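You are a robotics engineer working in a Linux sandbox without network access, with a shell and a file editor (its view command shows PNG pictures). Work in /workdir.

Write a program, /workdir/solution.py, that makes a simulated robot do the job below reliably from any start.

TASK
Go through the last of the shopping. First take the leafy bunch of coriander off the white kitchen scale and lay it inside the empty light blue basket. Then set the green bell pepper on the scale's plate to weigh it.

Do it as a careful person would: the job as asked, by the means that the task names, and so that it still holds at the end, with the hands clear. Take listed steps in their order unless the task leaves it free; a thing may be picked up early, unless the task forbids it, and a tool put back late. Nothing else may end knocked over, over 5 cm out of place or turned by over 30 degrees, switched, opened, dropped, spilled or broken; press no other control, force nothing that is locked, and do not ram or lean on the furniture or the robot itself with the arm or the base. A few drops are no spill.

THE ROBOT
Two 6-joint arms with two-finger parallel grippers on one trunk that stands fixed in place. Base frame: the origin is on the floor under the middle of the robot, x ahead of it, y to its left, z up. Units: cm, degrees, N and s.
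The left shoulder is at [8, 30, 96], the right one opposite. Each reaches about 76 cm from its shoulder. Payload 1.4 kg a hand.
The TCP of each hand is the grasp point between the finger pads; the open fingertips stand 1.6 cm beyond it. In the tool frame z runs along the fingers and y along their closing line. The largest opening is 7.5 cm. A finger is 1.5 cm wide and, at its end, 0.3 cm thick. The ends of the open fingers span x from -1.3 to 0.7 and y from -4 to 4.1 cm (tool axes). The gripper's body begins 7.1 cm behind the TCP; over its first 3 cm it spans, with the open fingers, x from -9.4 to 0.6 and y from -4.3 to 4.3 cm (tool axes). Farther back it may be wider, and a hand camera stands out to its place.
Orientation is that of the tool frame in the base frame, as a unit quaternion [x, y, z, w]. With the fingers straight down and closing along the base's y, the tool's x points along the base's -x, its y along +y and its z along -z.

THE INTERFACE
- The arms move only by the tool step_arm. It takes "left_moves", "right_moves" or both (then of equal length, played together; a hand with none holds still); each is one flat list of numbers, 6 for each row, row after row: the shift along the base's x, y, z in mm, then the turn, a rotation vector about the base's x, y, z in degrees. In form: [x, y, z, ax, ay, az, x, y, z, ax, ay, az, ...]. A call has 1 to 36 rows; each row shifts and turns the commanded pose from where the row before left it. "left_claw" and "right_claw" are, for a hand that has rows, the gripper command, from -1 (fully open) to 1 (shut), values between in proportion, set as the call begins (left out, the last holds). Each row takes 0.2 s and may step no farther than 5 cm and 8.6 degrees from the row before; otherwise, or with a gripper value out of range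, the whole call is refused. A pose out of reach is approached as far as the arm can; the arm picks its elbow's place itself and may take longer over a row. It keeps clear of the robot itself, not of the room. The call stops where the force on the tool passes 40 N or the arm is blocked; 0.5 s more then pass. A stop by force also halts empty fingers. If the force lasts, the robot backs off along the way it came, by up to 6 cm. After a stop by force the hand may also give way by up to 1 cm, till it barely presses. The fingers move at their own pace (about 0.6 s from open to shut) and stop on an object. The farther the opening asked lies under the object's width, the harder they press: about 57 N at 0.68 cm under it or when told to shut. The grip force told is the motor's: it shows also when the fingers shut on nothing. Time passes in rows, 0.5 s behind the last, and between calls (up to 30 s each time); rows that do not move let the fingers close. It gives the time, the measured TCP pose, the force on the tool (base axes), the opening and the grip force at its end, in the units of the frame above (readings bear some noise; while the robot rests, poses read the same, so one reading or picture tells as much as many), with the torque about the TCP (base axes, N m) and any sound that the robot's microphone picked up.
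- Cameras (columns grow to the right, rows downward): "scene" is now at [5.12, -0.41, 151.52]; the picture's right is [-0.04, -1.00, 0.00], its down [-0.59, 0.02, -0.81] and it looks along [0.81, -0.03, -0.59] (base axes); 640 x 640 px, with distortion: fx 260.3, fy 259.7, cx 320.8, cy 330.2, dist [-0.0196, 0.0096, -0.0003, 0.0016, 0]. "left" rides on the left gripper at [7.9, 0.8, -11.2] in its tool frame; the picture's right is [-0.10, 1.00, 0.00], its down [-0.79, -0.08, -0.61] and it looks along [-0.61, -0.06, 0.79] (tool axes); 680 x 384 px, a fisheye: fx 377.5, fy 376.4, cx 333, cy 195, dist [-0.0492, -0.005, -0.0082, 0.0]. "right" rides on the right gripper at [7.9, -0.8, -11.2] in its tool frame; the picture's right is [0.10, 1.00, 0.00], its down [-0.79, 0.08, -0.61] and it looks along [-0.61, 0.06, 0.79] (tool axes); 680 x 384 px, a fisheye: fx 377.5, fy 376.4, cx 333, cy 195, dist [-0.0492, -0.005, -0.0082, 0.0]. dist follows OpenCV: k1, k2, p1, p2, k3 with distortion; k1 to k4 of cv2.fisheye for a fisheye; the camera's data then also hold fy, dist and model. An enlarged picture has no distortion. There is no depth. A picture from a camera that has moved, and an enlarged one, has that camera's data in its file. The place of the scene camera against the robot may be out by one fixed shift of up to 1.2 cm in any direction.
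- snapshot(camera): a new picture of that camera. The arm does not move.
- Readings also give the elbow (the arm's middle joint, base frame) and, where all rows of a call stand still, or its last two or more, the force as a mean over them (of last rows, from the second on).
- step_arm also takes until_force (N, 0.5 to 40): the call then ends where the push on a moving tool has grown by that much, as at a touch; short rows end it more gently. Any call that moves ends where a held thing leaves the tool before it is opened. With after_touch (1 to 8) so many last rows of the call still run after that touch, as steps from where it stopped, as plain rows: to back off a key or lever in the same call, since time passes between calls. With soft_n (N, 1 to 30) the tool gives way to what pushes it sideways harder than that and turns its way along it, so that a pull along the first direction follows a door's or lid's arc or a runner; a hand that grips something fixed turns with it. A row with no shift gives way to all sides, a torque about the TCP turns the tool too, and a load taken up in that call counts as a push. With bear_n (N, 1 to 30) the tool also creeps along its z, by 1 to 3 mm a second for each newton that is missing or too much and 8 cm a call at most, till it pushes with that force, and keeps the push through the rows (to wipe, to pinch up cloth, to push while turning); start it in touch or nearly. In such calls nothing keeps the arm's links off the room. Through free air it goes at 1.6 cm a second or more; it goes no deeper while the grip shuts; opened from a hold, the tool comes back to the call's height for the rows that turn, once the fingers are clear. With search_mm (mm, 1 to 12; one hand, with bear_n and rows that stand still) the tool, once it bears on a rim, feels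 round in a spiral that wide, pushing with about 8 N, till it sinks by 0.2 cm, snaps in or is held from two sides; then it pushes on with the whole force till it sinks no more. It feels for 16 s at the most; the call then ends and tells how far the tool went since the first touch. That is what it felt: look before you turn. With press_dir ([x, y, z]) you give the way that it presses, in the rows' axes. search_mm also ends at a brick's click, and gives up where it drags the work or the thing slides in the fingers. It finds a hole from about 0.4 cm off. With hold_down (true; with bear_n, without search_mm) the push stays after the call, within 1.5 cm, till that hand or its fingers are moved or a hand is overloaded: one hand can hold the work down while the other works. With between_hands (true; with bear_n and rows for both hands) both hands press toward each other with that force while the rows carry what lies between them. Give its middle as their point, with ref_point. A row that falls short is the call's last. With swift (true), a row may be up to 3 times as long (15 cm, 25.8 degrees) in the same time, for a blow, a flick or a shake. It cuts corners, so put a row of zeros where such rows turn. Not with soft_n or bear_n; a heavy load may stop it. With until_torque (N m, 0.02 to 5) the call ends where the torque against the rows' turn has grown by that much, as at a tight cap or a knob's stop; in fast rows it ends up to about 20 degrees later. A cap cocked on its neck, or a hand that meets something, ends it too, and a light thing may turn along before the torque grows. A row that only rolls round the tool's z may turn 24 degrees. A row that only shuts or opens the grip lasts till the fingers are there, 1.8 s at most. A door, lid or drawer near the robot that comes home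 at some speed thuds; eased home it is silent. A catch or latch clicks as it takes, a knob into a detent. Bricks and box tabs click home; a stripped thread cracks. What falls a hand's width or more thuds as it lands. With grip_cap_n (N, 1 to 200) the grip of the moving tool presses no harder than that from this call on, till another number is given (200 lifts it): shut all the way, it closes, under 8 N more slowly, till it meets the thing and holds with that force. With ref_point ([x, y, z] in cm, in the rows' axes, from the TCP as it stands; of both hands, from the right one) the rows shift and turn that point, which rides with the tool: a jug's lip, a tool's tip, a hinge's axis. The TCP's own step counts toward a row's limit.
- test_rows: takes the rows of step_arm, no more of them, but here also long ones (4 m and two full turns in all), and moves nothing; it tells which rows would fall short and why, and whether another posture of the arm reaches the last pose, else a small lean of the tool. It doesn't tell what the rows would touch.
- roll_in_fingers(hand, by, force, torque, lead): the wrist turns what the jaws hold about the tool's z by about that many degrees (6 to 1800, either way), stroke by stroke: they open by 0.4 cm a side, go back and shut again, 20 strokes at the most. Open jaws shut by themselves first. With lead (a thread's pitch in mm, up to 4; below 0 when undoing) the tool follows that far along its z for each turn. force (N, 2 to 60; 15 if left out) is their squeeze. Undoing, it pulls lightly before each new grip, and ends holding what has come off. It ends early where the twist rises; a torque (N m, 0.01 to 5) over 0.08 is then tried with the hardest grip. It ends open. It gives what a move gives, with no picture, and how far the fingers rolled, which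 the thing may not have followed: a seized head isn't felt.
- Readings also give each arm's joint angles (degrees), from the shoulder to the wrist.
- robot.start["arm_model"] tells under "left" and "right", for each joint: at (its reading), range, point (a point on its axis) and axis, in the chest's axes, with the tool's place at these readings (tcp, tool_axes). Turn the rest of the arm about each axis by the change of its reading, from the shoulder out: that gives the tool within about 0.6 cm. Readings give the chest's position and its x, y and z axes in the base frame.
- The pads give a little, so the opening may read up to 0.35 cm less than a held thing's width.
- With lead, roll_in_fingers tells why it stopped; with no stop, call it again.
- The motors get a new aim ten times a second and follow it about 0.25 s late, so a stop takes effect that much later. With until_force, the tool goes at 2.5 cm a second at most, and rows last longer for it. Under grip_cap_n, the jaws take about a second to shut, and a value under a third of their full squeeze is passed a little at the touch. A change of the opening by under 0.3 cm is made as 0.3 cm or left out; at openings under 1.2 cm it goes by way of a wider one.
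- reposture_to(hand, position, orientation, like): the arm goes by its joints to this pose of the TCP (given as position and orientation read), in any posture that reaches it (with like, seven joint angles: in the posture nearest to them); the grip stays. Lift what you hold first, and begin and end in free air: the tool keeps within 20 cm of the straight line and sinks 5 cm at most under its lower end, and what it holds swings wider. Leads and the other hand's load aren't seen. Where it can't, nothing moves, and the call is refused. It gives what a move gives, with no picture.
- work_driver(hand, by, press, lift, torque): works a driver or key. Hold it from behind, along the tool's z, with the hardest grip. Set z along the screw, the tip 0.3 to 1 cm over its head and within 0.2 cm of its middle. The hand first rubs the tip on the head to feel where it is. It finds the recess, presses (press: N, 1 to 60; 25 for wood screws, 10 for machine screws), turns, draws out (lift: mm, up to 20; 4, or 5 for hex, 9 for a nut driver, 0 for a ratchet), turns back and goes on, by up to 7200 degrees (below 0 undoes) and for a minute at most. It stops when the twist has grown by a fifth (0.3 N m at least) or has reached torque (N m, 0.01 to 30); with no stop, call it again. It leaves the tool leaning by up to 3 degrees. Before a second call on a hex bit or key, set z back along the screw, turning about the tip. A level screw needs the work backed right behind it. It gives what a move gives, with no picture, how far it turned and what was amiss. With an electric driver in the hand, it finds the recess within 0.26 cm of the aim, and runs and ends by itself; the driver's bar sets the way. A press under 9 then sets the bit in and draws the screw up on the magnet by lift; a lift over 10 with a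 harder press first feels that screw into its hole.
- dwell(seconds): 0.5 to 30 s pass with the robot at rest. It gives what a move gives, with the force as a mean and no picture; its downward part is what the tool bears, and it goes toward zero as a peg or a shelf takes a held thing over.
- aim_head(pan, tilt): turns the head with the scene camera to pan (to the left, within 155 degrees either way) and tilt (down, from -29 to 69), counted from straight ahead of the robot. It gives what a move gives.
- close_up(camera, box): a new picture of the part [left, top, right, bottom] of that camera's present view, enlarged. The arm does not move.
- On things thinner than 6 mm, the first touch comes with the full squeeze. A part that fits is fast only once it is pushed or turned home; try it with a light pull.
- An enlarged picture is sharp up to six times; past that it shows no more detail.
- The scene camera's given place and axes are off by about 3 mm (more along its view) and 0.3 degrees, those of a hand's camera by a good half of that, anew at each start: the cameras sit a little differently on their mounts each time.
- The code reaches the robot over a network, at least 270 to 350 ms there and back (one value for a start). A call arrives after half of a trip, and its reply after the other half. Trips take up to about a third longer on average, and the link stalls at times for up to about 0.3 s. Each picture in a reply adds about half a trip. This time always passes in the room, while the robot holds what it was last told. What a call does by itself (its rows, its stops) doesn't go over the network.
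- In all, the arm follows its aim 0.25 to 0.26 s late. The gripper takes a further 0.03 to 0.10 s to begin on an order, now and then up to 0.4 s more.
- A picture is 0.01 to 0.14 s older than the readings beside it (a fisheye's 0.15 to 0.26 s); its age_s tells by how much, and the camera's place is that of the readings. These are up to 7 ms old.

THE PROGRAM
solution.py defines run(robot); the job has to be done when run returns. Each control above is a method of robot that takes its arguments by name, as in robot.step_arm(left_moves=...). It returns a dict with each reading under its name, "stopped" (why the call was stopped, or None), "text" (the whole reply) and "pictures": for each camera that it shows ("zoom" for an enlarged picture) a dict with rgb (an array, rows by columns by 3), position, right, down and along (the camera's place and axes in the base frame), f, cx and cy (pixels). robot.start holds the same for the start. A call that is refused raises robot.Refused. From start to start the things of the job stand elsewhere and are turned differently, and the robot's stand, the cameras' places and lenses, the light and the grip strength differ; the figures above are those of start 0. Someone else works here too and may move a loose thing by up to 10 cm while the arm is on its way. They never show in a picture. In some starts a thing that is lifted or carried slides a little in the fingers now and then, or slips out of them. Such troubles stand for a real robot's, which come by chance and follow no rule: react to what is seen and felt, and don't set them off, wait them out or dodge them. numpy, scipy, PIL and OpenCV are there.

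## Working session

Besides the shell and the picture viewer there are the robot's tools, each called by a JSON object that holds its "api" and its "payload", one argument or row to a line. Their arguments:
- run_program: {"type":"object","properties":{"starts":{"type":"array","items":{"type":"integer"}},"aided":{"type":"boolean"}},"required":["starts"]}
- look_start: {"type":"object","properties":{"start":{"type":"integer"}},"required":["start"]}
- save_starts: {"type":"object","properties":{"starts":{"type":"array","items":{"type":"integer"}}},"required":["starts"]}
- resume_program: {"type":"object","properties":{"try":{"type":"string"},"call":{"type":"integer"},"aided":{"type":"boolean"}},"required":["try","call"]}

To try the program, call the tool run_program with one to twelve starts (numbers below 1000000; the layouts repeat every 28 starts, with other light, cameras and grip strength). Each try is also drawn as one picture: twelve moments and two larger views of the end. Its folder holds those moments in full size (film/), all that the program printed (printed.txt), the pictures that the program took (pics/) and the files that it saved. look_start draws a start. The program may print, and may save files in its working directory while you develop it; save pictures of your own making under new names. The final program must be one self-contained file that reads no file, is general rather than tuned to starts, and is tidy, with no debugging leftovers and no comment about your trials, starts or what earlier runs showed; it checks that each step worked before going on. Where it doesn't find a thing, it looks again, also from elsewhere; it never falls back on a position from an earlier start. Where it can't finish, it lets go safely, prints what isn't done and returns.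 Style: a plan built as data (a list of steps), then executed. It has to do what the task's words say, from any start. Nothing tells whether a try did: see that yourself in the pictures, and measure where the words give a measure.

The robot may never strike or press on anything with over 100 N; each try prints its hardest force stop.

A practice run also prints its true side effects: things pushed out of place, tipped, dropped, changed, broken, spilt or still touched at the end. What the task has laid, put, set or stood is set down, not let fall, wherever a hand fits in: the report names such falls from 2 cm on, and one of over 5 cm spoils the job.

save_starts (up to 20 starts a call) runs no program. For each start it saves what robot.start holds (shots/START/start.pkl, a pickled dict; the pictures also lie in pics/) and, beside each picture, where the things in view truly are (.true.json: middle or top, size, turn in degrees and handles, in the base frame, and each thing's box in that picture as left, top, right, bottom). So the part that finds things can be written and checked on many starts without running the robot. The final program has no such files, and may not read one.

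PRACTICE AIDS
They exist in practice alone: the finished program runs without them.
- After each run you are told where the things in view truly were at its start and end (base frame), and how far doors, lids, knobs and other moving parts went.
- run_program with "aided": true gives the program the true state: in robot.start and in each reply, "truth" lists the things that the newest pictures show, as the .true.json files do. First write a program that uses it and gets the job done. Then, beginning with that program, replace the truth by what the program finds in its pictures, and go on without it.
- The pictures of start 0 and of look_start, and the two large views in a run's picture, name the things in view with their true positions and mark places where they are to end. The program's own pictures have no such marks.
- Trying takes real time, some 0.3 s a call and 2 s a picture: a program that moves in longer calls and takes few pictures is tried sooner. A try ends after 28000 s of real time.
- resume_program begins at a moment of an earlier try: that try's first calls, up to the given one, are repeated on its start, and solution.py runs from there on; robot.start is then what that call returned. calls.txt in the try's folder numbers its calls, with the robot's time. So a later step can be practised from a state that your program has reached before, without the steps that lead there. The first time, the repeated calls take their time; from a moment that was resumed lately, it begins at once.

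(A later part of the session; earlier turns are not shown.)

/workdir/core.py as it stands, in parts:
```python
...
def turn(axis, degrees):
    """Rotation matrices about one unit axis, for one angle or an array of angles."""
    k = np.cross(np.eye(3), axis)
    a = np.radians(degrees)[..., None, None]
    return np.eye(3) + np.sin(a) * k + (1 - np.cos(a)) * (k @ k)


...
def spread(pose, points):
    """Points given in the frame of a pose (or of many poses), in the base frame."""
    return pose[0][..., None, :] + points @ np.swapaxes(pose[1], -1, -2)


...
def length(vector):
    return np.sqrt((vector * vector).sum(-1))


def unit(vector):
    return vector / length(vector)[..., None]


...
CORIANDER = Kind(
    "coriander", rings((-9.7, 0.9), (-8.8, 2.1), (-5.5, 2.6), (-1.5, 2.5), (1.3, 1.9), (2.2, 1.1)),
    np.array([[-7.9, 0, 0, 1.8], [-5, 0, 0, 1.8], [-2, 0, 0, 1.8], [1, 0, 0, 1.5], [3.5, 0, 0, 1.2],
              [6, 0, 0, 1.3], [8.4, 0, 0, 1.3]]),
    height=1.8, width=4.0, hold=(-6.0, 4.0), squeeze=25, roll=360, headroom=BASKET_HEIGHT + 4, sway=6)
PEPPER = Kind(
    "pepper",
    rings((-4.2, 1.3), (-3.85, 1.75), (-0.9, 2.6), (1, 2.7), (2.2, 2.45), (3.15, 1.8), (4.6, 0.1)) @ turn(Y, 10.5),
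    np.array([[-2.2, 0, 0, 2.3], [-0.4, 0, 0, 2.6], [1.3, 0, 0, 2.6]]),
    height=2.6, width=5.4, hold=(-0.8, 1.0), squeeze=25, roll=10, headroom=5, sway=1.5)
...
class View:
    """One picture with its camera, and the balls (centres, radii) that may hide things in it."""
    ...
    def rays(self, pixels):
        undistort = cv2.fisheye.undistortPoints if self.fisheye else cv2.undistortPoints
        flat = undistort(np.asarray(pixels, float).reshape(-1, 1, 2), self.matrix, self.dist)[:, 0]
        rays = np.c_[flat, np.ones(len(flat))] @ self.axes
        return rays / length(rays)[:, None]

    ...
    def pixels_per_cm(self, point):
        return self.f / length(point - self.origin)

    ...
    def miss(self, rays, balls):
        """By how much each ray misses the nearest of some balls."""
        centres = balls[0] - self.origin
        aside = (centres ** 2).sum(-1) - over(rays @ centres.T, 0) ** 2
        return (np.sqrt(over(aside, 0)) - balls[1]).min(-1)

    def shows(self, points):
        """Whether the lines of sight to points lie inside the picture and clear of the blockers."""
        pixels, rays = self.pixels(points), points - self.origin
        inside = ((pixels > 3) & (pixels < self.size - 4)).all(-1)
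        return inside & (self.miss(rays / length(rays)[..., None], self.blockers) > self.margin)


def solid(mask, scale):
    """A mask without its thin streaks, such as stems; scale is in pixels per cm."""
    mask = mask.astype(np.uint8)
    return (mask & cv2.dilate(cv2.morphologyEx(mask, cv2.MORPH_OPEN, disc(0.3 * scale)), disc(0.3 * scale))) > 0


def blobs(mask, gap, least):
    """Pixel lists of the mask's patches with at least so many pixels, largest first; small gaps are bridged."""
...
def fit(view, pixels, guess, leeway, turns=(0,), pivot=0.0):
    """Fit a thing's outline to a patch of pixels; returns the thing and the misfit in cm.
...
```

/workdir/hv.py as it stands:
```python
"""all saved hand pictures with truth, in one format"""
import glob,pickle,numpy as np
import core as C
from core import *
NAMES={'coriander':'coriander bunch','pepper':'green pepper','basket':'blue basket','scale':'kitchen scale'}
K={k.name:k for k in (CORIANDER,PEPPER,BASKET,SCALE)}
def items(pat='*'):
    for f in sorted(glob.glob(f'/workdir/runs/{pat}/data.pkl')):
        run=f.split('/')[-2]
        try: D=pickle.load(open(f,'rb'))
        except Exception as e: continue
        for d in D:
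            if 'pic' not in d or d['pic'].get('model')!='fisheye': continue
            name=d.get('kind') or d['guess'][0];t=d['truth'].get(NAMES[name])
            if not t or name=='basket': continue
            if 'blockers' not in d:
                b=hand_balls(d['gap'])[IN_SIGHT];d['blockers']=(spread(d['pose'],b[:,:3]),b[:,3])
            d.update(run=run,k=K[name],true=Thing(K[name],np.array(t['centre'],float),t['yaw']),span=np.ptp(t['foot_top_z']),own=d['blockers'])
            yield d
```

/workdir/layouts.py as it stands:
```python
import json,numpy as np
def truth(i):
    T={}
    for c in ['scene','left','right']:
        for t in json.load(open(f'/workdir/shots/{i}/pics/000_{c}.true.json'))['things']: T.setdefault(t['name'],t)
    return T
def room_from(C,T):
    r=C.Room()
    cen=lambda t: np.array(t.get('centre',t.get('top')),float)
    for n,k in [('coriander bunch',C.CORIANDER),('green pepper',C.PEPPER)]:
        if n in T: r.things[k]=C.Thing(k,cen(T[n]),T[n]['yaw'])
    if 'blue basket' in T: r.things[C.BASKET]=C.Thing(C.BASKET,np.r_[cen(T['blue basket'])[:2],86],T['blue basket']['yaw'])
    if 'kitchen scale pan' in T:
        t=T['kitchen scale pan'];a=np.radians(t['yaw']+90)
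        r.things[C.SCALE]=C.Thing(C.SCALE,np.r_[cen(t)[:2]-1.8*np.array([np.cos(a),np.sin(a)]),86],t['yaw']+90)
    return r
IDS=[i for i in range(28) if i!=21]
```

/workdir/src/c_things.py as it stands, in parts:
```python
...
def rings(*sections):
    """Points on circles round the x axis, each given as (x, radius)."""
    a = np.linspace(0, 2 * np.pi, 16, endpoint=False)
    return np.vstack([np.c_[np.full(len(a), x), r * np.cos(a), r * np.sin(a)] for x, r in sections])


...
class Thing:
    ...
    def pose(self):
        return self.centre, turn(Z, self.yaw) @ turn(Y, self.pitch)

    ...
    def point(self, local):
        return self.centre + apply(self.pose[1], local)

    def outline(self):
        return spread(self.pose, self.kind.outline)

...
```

View /workdir/view/a.png

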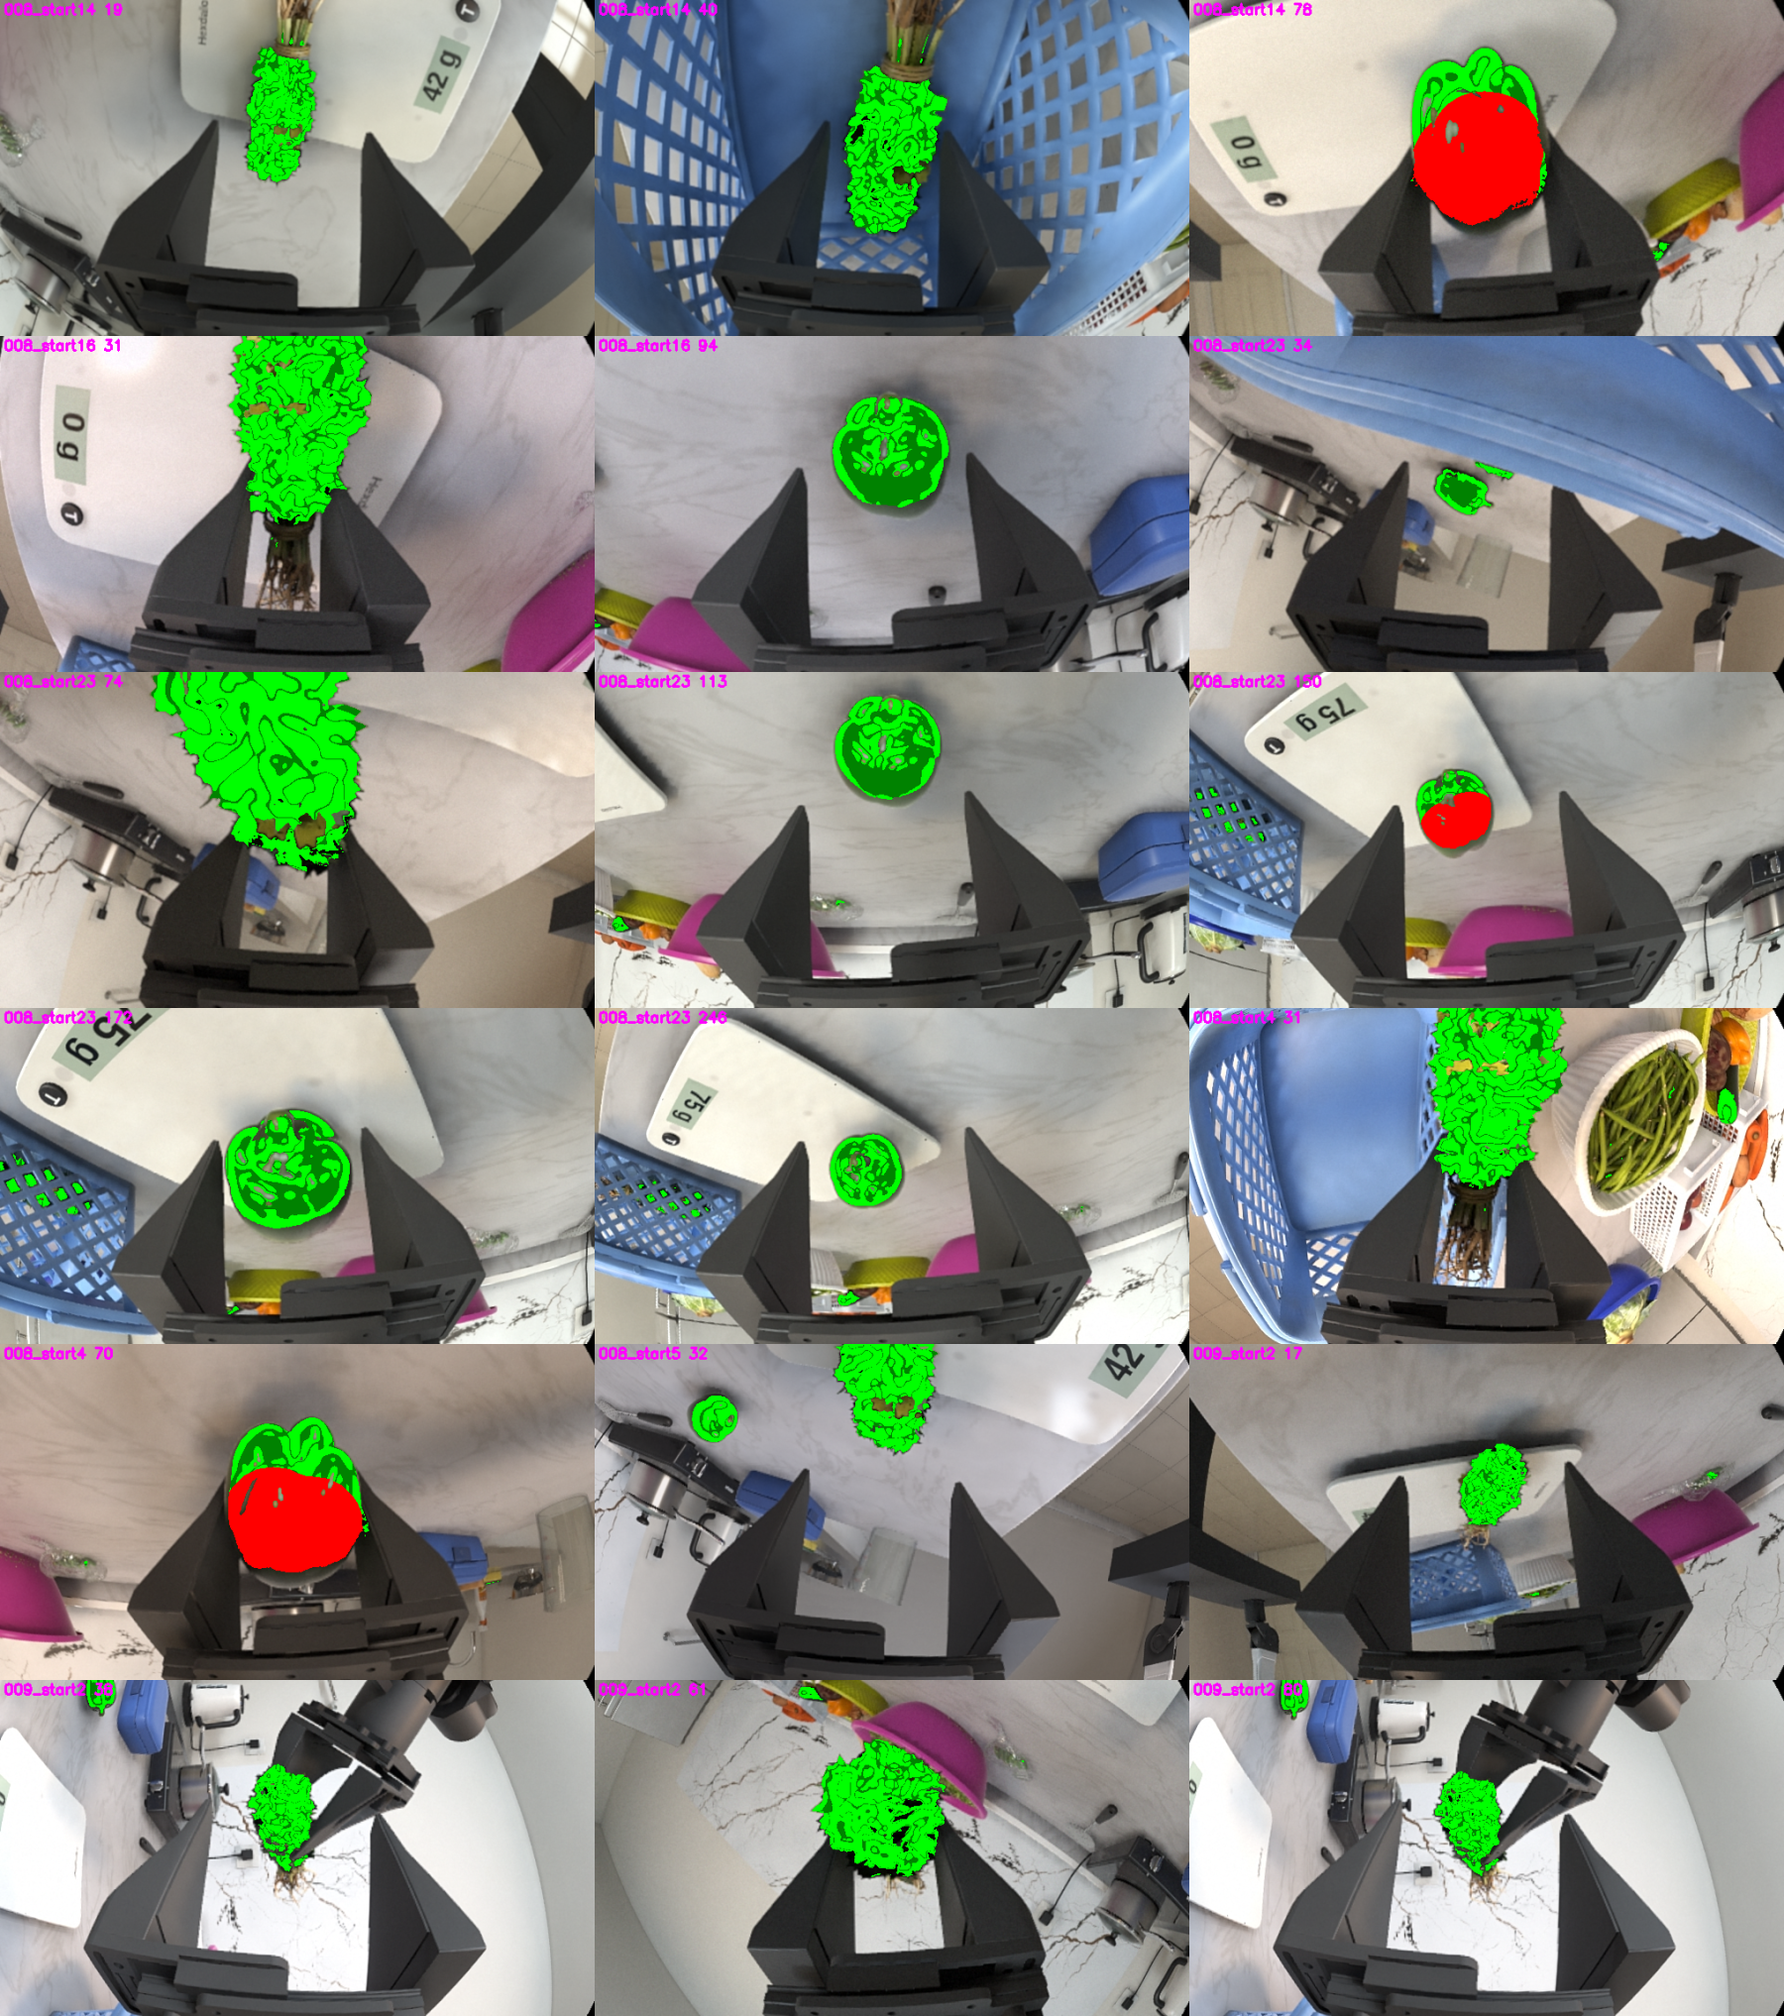

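```bash
cd /workdir && cat > t5.py <<'E'
from hv import *
from scipy.optimize import least_squares
np.set_printoptions(precision=2,suppress=True,linewidth=200)
for d in items():
    k=d['k'];t=d['true']
    if k is CORIANDER and d['span']>4.2: continue
    v=View(d['pic'],d['own'],0.3)
    if k is PEPPER: t=replace(t,centre=t.centre)
    scale=v.pixels_per_cm(t.centre)
    mask=solid(v.green,scale) if k is CORIANDER else v.green
    P=[p for p in blobs(mask,4,max(0.4*scale**2,150)) if (v.miss(v.rays(p),(t.outline(),0.5))<1).mean()>0.3]
    if not P: continue
    seen,m=fit(v,P[0],t,(3,3,3,4,3))
    mid=k.outline.mean(0)
    r0,r1=length(t.point(mid)-v.origin),length(seen.point(mid)-v.origin)
    u=unit(t.point(mid)-v.origin);ang=np.degrees(np.arccos(np.clip(u@t.pose[1][:,0],-1,1)))
    print(d['run'],d['n'],k.name[:4],d['tag'][:4],'aspect %3.0f range %.1f fit %.1f ratio %.2f misfit %.2f'%(ang,r0,r1,r1/r0,m),'shown %.2f'%v.shows(t.outline()).mean())
E
export OMP_NUM_THREADS=1 OPENBLAS_NUM_THREADS=1; python3 t5.py | sort -k3,3 -s | awk '{print substr($1,1,3) substr($1,10),$2,$3,$4,$6,$8,$12,$14,$16}' | column -c 200
```

```text
bash: column: command not found
```

```bash
cd /workdir && export OMP_NUM_THREADS=1 OPENBLAS_NUM_THREADS=1; python3 t5.py | awk '{print $3,$6,substr($1,1,3) ":" substr($1,10),$2,$4,"r",$8,"x",$12,"m",$14,"s",$16}' | sort -k1,1 -k2,2n | paste - - -
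```

```text
cori 19 009:2 31 refi r 14.0 x 1.15 m 0.15 s 0.81	cori 25 009:2 24 refi r 15.7 x 1.15 m 0.14 s 1.00	cori 26 009:2 17 refi r 25.7 x 1.16 m 0.10 s 1.00
cori 36 009:2 19 refi r 19.2 x 1.12 m 0.14 s 0.83	cori 75 008:16 19 peer r 22.8 x 1.00 m 0.11 s 0.89	cori 77 008:4 19 peer r 23.5 x 1.03 m 0.12 s 1.00
cori 78 008:16 26 peer r 15.3 x 0.96 m 0.17 s 0.56	cori 79 008:16 21 peer r 18.6 x 0.97 m 0.16 s 0.61	cori 79 008:16 42 peer r 14.4 x 1.18 m 0.36 s 0.50
cori 80 008:4 27 held r 12.5 x 1.15 m 0.25 s 0.41	cori 82 008:4 21 peer r 19.0 x 1.19 m 0.34 s 0.59	cori 82 008:4 38 peer r 14.5 x 1.26 m 0.38 s 0.50
cori 83 008:4 23 peer r 15.9 x 1.18 m 0.30 s 0.53	cori 126 008:14 19 peer r 24.1 x 1.07 m 0.17 s 1.00	cori 127 008:14 21 peer r 20.7 x 1.08 m 0.19 s 1.00
cori 130 008:14 40 peer r 18.1 x 1.09 m 0.21 s 1.00	cori 131 008:14 24 peer r 18.3 x 1.07 m 0.20 s 1.00	cori 131 009:23 24 refi r 15.3 x 1.14 m 0.10 s 0.60
cori 133 009:23 21 refi r 18.6 x 1.10 m 0.08 s 0.59	cori 134 008:23 66 peer r 15.3 x 1.22 m 0.19 s 0.57	cori 136 008:14 29 held r 16.5 x 1.22 m 0.29 s 0.84
cori 136 008:23 69 peer r 11.9 x 1.14 m 0.10 s 0.59	cori 141 008:5 32 peer r 16.9 x 1.08 m 0.09 s 0.60	cori 142 009:23 19 refi r 25.4 x 1.08 m 0.23 s 1.00
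cori 144 009:23 71 refi r 24.5 x 1.08 m 0.22 s 1.00	cori 146 009:23 73 refi r 16.3 x 1.09 m 0.15 s 0.70	cori 147 008:5 30 peer r 25.6 x 1.11 m 0.24 s 1.00
cori 148 008:23 64 peer r 25.7 x 1.12 m 0.22 s 1.00	cori 148 008:23 74 held r 10.0 x 1.11 m 0.35 s 0.59	cori 151 008:23 89 peer r 10.6 x 1.15 m 0.28 s 0.64
cori 151 008:5 37 peer r 14.5 x 1.11 m 0.26 s 0.84	cori 152 008:23 19 peer r 25.3 x 1.46 m 0.17 s 1.00	cori 152 008:23 49 peer r 25.3 x 1.46 m 0.19 s 1.00
cori 152 009:23 95 refi r 14.6 x 1.15 m 0.23 s 0.72	cori 153 008:23 34 peer r 25.0 x 1.46 m 0.19 s 1.00	cori 154 009:23 76 refi r 13.4 x 1.08 m 0.30 s 0.88
cori 163 008:5 54 peer r 12.9 x 1.16 m 0.27 s 0.95	cori 164 008:5 42 held r 11.3 x 1.19 m 0.36 s 0.83	cori 164 009:23 83 refi r 11.3 x 1.08 m 0.35 s 0.80
pepp 18 008:4 70 held r 14.2 x 0.97 m 0.23 s 0.91	pepp 18 008:4 74 held r 13.8 x 1.00 m 0.15 s 0.91	pepp 22 008:4 83 peer r 15.4 x 1.00 m 0.13 s 0.96
pepp 24 008:4 64 peer r 16.1 x 0.98 m 0.10 s 1.00	pepp 27 008:4 60 peer r 24.5 x 0.99 m 0.07 s 1.00	pepp 32 008:14 74 held r 13.4 x 1.03 m 0.16 s 0.88
pepp 32 008:4 62 peer r 17.9 x 0.97 m 0.09 s 0.90	pepp 34 008:14 78 held r 13.0 x 1.06 m 0.15 s 0.81	pepp 35 008:14 62 peer r 24.8 x 0.98 m 0.07 s 1.00
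pepp 36 008:14 67 peer r 15.2 x 0.98 m 0.10 s 0.95	pepp 36 008:14 87 peer r 14.7 x 1.01 m 0.12 s 0.92	pepp 41 008:14 64 peer r 17.1 x 0.98 m 0.12 s 0.76
pepp 135 008:16 90 peer r 18.2 x 1.05 m 0.12 s 1.00	pepp 138 008:16 88 peer r 23.8 x 1.04 m 0.11 s 1.00	pepp 140 008:16 94 peer r 16.0 x 1.05 m 0.12 s 1.00
pepp 140 009:23 111 refi r 17.7 x 1.05 m 0.09 s 1.00	pepp 141 008:23 113 peer r 17.4 x 1.05 m 0.09 s 1.00	pepp 142 008:16 113 peer r 15.9 x 1.04 m 0.11 s 1.00
pepp 143 008:23 152 peer r 16.5 x 1.02 m 0.10 s 1.00	pepp 147 008:16 101 held r 13.9 x 1.04 m 0.17 s 0.82	pepp 147 008:23 111 peer r 24.1 x 1.05 m 0.09 s 1.00
pepp 147 008:23 118 peer r 15.4 x 1.05 m 0.12 s 1.00	pepp 147 008:23 155 peer r 15.0 x 1.04 m 0.08 s 1.00	pepp 147 009:23 109 refi r 24.3 x 1.05 m 0.09 s 1.00
pepp 148 008:16 105 held r 13.8 x 1.04 m 0.14 s 0.87	pepp 148 008:23 150 peer r 23.6 x 1.04 m 0.09 s 1.00	pepp 149 009:23 136 refi r 16.7 x 1.06 m 0.12 s 1.00
pepp 150 009:23 116 refi r 15.2 x 1.04 m 0.11 s 1.00	pepp 152 008:23 124 held r 13.2 x 1.05 m 0.11 s 0.84	pepp 153 008:23 136 peer r 14.6 x 1.06 m 0.12 s 0.98
pepp 153 008:23 159 held r 13.1 x 1.07 m 0.13 s 0.83	pepp 154 008:23 172 peer r 14.5 x 1.06 m 0.12 s 0.99	pepp 154 008:23 186 peer r 23.8 x 1.07 m 0.08 s 1.00
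pepp 154 008:23 201 peer r 23.7 x 1.06 m 0.08 s 1.00	pepp 154 008:23 216 peer r 23.5 x 1.07 m 0.08 s 1.00	pepp 154 008:23 231 peer r 23.8 x 1.07 m 0.08 s 1.00
pepp 154 008:23 246 peer r 23.7 x 1.07 m 0.08 s 1.00	pepp 155 008:23 128 held r 13.0 x 1.07 m 0.10 s 0.81	pepp 155 009:23 123 refi r 13.3 x 1.05 m 0.11 s 0.82
pepp 156 008:23 163 held r 13.3 x 1.07 m 0.14 s 0.83	pepp 159 009:23 125 refi r 13.3 x 1.05 m 0.11 s 0.86	
```

```bash
cd /workdir && cat > t6.py <<'E'
from hv import *
import sys
from scipy.optimize import least_squares
from scipy.sparse import lil_matrix
np.set_printoptions(precision=2,suppress=True,linewidth=200)
kind=CORIANDER if sys.argv[1]=='c' else PEPPER
S=[]
for d in items():
    k=d['k'];t=d['true']
    if k is not kind or (k is CORIANDER and d['span']>4.2) or (d['run']=='008_start23' and d['n'] in(19,34,49,186,201,216,231)): continue
    v=View(d['pic'],d['own'],0.3);scale=v.pixels_per_cm(t.centre)
    mask=solid(v.green,scale) if k is CORIANDER else v.green
    P=[p for p in blobs(mask,4,max(0.4*scale**2,150)) if (v.miss(v.rays(p),(t.outline(),0.5))<1).mean()>0.3]
    if not P: continue
    rays=v.rays(cv2.convexHull(P[0].astype(np.int32))[:,0]);ahead=unit(rays.mean(0));across=unit(np.cross(ahead,v.axes[0]));up=np.cross(ahead,across)
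    a=np.linspace(0,2*np.pi,36,endpoint=False);dirs=np.outer(np.cos(a),across)+np.outer(np.sin(a),up);dist=length(t.centre-v.origin)
    def reach(vec,ahead=ahead,dirs=dirs,dist=dist): return dist*(vec/np.maximum(vec@ahead,0.2*length(vec))[:,None])@dirs.T
    seen=reach(rays);whole=v.shows(v.origin+dist*rays)[seen.argmax(0)]
    S.append((t,v.origin,reach,seen.max(0),whole,np.array([across,up,ahead]),d))
if kind is CORIANDER: r0=np.array([(-9.7, 0.9), (-8.8, 2.1), (-5.5, 2.6), (-1.5, 2.5), (1.3, 1.9), (2.2, 1.1)]);tilt=np.eye(3)
else: r0=np.array([(-4.2, 1.3), (-3.85, 1.75), (-0.9, 2.6), (1, 2.7), (2.2, 2.45), (3.15, 1.8), (4.6, 0.1)]);tilt=turn(Y,10.5)
N=r0.size+2
def res(p):
    out=(rings(*(r0+p[:N-2].reshape(-1,2)))*[1,1,1+p[N-2]]+[0,0,p[N-1]])@tilt;E=[p[:N-2]/0.6,p[N-2:N]/[0.1,0.1]*float(sys.argv[2])]
    for (t,o,reach,seen,whole,ax,d),q in zip(S,p[N:].reshape(-1,7)):
        R=Rotation.from_rotvec(np.radians(q[:3])).as_matrix()
        pts=spread((t.centre+q[3:6],turn(Z,t.yaw)@turn(Y,q[6])),out)-o
        e=reach(pts@R).max(0)-seen
        E+=[np.where(whole,e,np.minimum(e,0))/0.5,q[:3]/3,q[3:6]/0.6,q[6:]/(1 if kind is CORIANDER else 3)]
    return np.concatenate(E)
n=len(S);sp=lil_matrix((N+43*n,N+7*n));sp[:,:N]=1
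for i in range(n): sp[N+43*i:N+43*i+43,N+7*i:N+7*i+7]=1
r=least_squares(res,np.zeros(N+7*n),jac_sparsity=sp,loss='soft_l1',max_nfev=60,x_scale='jac')
print(r.cost,n);print(r0+r.x[:N-2].reshape(-1,2),r.x[N-2:N])
for s,q,e in zip(S,r.x[N:].reshape(-1,7),r.fun[N:].reshape(-1,43)):
    if len(sys.argv)>3: print(s[-1]['run'],s[-1]['n'],q[:3],'range %.1f'%(q[3:6]@s[5][2]),'mis %.2f'%(0.5*np.sqrt((e[:36]**2).sum()/s[4].sum())))
q=r.x[N:].reshape(-1,7);print('range err',np.std([a[3:6]@s[5][2] for a,s in zip(q,S)]),np.mean([a[3:6]@s[5][2] for a,s in zip(q,S)]))
E
export OMP_NUM_THREADS=1 OPENBLAS_NUM_THREADS=1; python3 t6.py c 1 v; python3 t6.py c 100;  python3 t6.py p 100
```

```text
96.26381227407113 36
[[-9.66  0.88]
 [-8.22  1.91]
 [-5.53  2.46]
 [-1.57  2.49]
 [ 0.91  2.03]
 [ 1.57  0.9 ]] [-0.46 -0.01]
008_start14 19 [-1.53  0.19 -0.02] range -0.3 mis 0.15
008_start14 21 [-1.74 -0.07  0.09] range -0.3 mis 0.15
008_start14 24 [-1.91  0.02 -0.11] range -0.4 mis 0.16
008_start14 29 [14.63 -0.14 -0.26] range 2.7 mis 0.40
008_start14 40 [ 1.39  0.67 -0.25] range -0.3 mis 0.15
008_start16 19 [-2.43  1.41  1.45] range -1.6 mis 0.20
008_start16 21 [-0.11  2.53  1.07] range -0.2 mis 0.11
008_start16 26 [-0.16  2.3   1.75] range -0.3 mis 0.12
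008_start16 42 [-0.07  1.2   4.06] range 0.5 mis 0.28
008_start23 64 [ 0.26 -0.89 -0.  ] range 0.2 mis 0.11
008_start23 66 [-0.32 -1.43  1.15] range 0.9 mis 0.29
008_start23 69 [-0.76 -1.11  0.8 ] range 0.3 mis 0.15
008_start23 74 [0.94 0.15 0.76] range 0.0 mis 0.21
008_start23 89 [ 0.09 -1.04  0.74] range 0.6 mis 0.16
008_start4 19 [ 0.43  0.35 -0.29] range -0.8 mis 0.16
008_start4 21 [1.1  1.99 4.48] range 0.5 mis 0.32
008_start4 23 [2.01 1.37 2.5 ] range 0.5 mis 0.25
008_start4 27 [1.74 0.45 0.03] range 0.2 mis 0.23
008_start4 38 [2.01 0.99 3.65] range 1.0 mis 0.41
008_start5 30 [-0.04 -0.19  0.69] range -0.1 mis 0.12
008_start5 32 [-0.46 -0.15  0.82] range 0.1 mis 0.09
008_start5 37 [2.46 1.38 2.22] range 0.2 mis 0.19
008_start5 42 [-0.66 -0.1   1.3 ] range 0.5 mis 0.15
008_start5 54 [1.02 0.   0.71] range 0.3 mis 0.11
009_start2 17 [ 0.4  -1.73 -2.48] range 0.1 mis 0.15
009_start2 19 [-0.29 -0.88 -1.61] range -0.1 mis 0.14
009_start2 24 [-0.37 -0.02 -3.2 ] range 0.0 mis 0.11
009_start2 31 [-0.32  0.34 -0.88] range 0.1 mis 0.10
009_start23 19 [-0.19 -1.65  0.51] range -0.6 mis 0.14
009_start23 21 [-0.04 -1.3   0.61] range 0.1 mis 0.13
009_start23 24 [-0.22 -1.16  0.72] range 0.1 mis 0.11
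009_start23 71 [-0.07 -1.07  0.22] range -0.4 mis 0.14
009_start23 73 [-0.09 -0.31 -0.28] range 0.1 mis 0.08
009_start23 76 [ 1.13 -0.51  1.48] range -0.2 mis 0.16
009_start23 83 [-1.27 -1.19  0.89] range -0.0 mis 0.35
009_start23 95 [-0.21 -0.57  0.31] range 0.5 mis 0.10
range err 0.6431091566202668 0.1038301021491389
131.24534474681667 36
[[-9.34  0.64]
 [-8.02  1.67]
 [-5.83  2.32]
 [-1.72  2.38]
 [ 0.2   2.11]
 [ 1.06  1.26]] [-0.  0.]
range err 0.8539862668267121 0.04826865126119777
50.133617847313886 37
[[-4.13  1.51]
 [-3.76  1.87]
 [-0.93  2.64]
 [ 0.6   2.73]
 [ 1.91  2.2 ]
 [ 2.93  1.46]
 [ 4.53  0.04]] [-0.  0.]
range err 0.26180180604487596 0.028926860644665313
```

```bash
cd /workdir && sed -n '/^ 2[4-9] /p;/^ 3[01] /p' runs/009_start2/log.txt | cut -c1-170; grep -h -B3 -A1 bear_n runs/009_start23/log.txt runs/008_start14/log.txt | cut -c1-170; cat tsee.py
```

```text
 24  65.3 peer left coriander [60.81 18.33 87.95] -90 p0 ERR [ 0.81 -2.27 -1.55] 0.1 zspan 3.7 misfit 0.21  
 25  68.3     left 5  -> [60.56 25.02 89.7 ] gap 7.48 F [-6.   2.1  2.3] 
 26  69.9     left 3  -> [60.58 24.95 89.65] gap 7.46 F [-12.3   1.8   5.3] 
 27  71.4     left 3  -> [60.67 24.73 89.66] gap 7.48 F [ 1.6  5.5 11.1] 
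 28  72.9     left 3  -> [60.84 24.47 89.59] gap 7.48 F [-7.1  6.1 12. ] 
 28  72.9 settled [0.15 0.32 1.15] 1.1 deg [ -0.3   59.15  37.21  68.47 -32.2   76.11]
 29  76.8     left 8 {'left_claw': 1.0, 'grip_cap_n': 25} -> [60.63 23.65 89.26] gap 3.74 F [-2.   4.6 12.2] 
 30  79.5     left 9  -> [60.6  23.77 92.25] gap 3.74 F [-6.3 -0.6 -1.1] 
 31  79.5 held left coriander [62.47 18.37 90.56] -74 p8 ERR [ 1.07 -1.53 -1.74] 3.4 zspan 3.6 misfit 0.13  along -5.9
 31  79.5 LAY 35.6 [-0.31 -0.55  0.75  3.2  -5.64]
 31  79.5 MEET (array([ 52.05,  14.34, 113.44]), 0, array([  0.  , -24.72,  99.04,   3.1 ])) 8s
 31  79.5 way clearance 5.1 2s
 90 204.3     right 3  -> [ 54.17 -23.63  89.5 ] gap 3.63 F [0.8 0.3 1.7] 
 91 205.6     right 2  -> [ 54.1  -23.74  89.22] gap 3.63 F [-0.7 -0.2  0.9] 
 91 205.6 settled [ 0.07 -0.13  0.13] 0.3 deg [  4.1   23.06 106.26   6.78  10.38  -2.51]
 92 208.4     right 10 {'bear_n': 2, 'press_dir': [0, 0, -1]} -> [ 54.16 -23.76  88.02] gap 3.63 F [ 0.4 -0.5  5. ] 
 93 209.8     right 2 {'right_claw': -0.44799999999999995} -> [ 54.11 -23.73  87.91] gap 5.42 F [-0.1  0.5  1.6] 
--
131 284.4     left 2  -> [55.2  -3.58 90.81] gap 5.03 F [-3.4  2.2 -3. ] 
132 285.6     left 2  -> [55.31 -3.65 91.35] gap 5.03 F [-3.8  3.9 -1.4] 
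132 285.6 settled [ 0.03 -0.04  0.28] 0.3 deg [-33.63  58.05  37.67  49.49   2.47 -19.  ]
133 288.4     left 10 {'bear_n': 2, 'press_dir': [0, 0, -1]} -> [55.5  -3.79 90.6 ] gap 5.03 F [ 8.1 -4.7  3.2] 
134 289.8     left 2 {'left_claw': -0.8213333333333332} -> [55.59 -4.06 90.74] gap 6.83 F [ 5.6 -4.9  3. ] 
--
 36  79.9     right 2  -> [ 48.7  -46.51  90.29] gap 3.73 F [0.1 0.1 1.8]  
 36  79.9 settled [ 0.06 -0.09  0.18] 0.4 deg [-25.85  36.72  73.65  57.29   0.26  56.92]
 37  82.8 t: 82.8 | left_position: [22.3, 53.06, 114.32] | left_orientation: [-0.43, 0.837, 0.155, 0.3] | left_wrist_force: [1.0, 0.9, 0.7] | left_mean force: [0.42, 0.66
 37  82.8     right 10 {'bear_n': 2, 'press_dir': [0, 0, -1]} -> [ 48.76 -46.54  89.39] gap 3.65 F [ 0.6 -0.5  4.1]  
 38  84.8     right 2 {'right_claw': -0.3999999999999999} -> [ 48.83 -46.49  89.45] gap 5.26 F [ 0.9 -0.9  1.2]  
--
 83 166.3     left 2  -> [50.09 -9.23 92.09] gap 5.0 F [-4.3  3.8 -1.4]  
 83 166.3 settled [-0.   -0.01  0.14] 0.4 deg [-43.31  56.28  39.17  51.26  -1.99  31.08]
 84 169.3 t: 169.3 | left_position: [50.16, -9.34, 91.55] | left_orientation: [0.582, 0.759, -0.048, 0.29] | left_wrist_force: [5.2, -5.2, 3.4] | left_mean force: [6.59, 
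 84 169.3     left 10 {'bear_n': 2, 'press_dir': [0, 0, -1]} -> [50.16 -9.34 91.55] gap 5.0 F [ 5.2 -5.2  3.4]  
 85 170.8     left 2 {'left_claw': -0.76} -> [50.55 -9.37 91.8 ] gap 6.61 F [ 4.9 -5.5  3.7]  
import core as C, time, sys, pickle, glob, json
from core import *
from layouts import *
from PIL import Image
np.set_printoptions(precision=1,suppress=True,linewidth=200)
def pic(f):
    d=json.load(open(f[:-4]+'.json'));d['rgb']=np.array(Image.open(f).convert('RGB'));return d
def err(a,b,mod=360):
    if a is None: return 'NONE'
    return str(np.r_[(a.centre-b.centre)[:2],(a.yaw-b.yaw+mod/2)%mod-mod/2])
NONE=(np.array([[0,0,-100.]]),np.array([1.]))
if __name__=='__main__':
  for i in IDS[:0]:
    s=pickle.load(open(f'shots/{i}/start.pkl','rb'));room=room_from(C,truth(i));t0=time.time()
    bl=[arm_balls(h,posture_of(h,(np.array(s[h+'_position']),Rotation.from_quat(s[h+'_orientation']).as_matrix()))[0],7.5) for h in HANDS]
    v=View(s['pictures']['scene'],(np.vstack([b[0] for b in bl]),np.concatenate([b[1] for b in bl])),2)
    b=find_basket(v);t1=time.time();sc=find_scale(v,np.array([55,5,88.]),(20,45))
    print(i,'basket',err(b,room.things[BASKET],180),'scale',err(sc,room.things[SCALE]),'spots',len(green_spots(v)),'%.1f %.1f'%(t1-t0,time.time()-t1))
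  for d in sorted(glob.glob('runs/005_*')):
    i=int(d.split('start')[1]);room=room_from(C,truth(i))
    v=View(pic(d+'/pics/009_scene.png'),NONE,2)
    b=find_basket(v);sc=find_scale(v,np.array([55,5,88.]),(20,45))
    print(i,'basket',err(b,room.things[BASKET],180),'scale',err(sc,room.things[SCALE]),'spots',*[p[:2] for p in green_spots(v)])
    for f,k in [('010',CORIANDER),('011',PEPPER)]:
        v=View(pic(d+f'/pics/{f}_zoom.png'),NONE,2)
        for t,m in find_greens(v,room,room.things[k].centre):
            if m>.2: continue
            px=v.pixels(spread(t.pose,np.array([[-2,0,0],[-1,0,0],[0,0,0.]]))).astype(int).clip(0,639)
            print('     ',f,t.kind.name,err(t,room.things[t.kind]),'%.2f'%m,'roots %.2f'%root_share(v,t))
```

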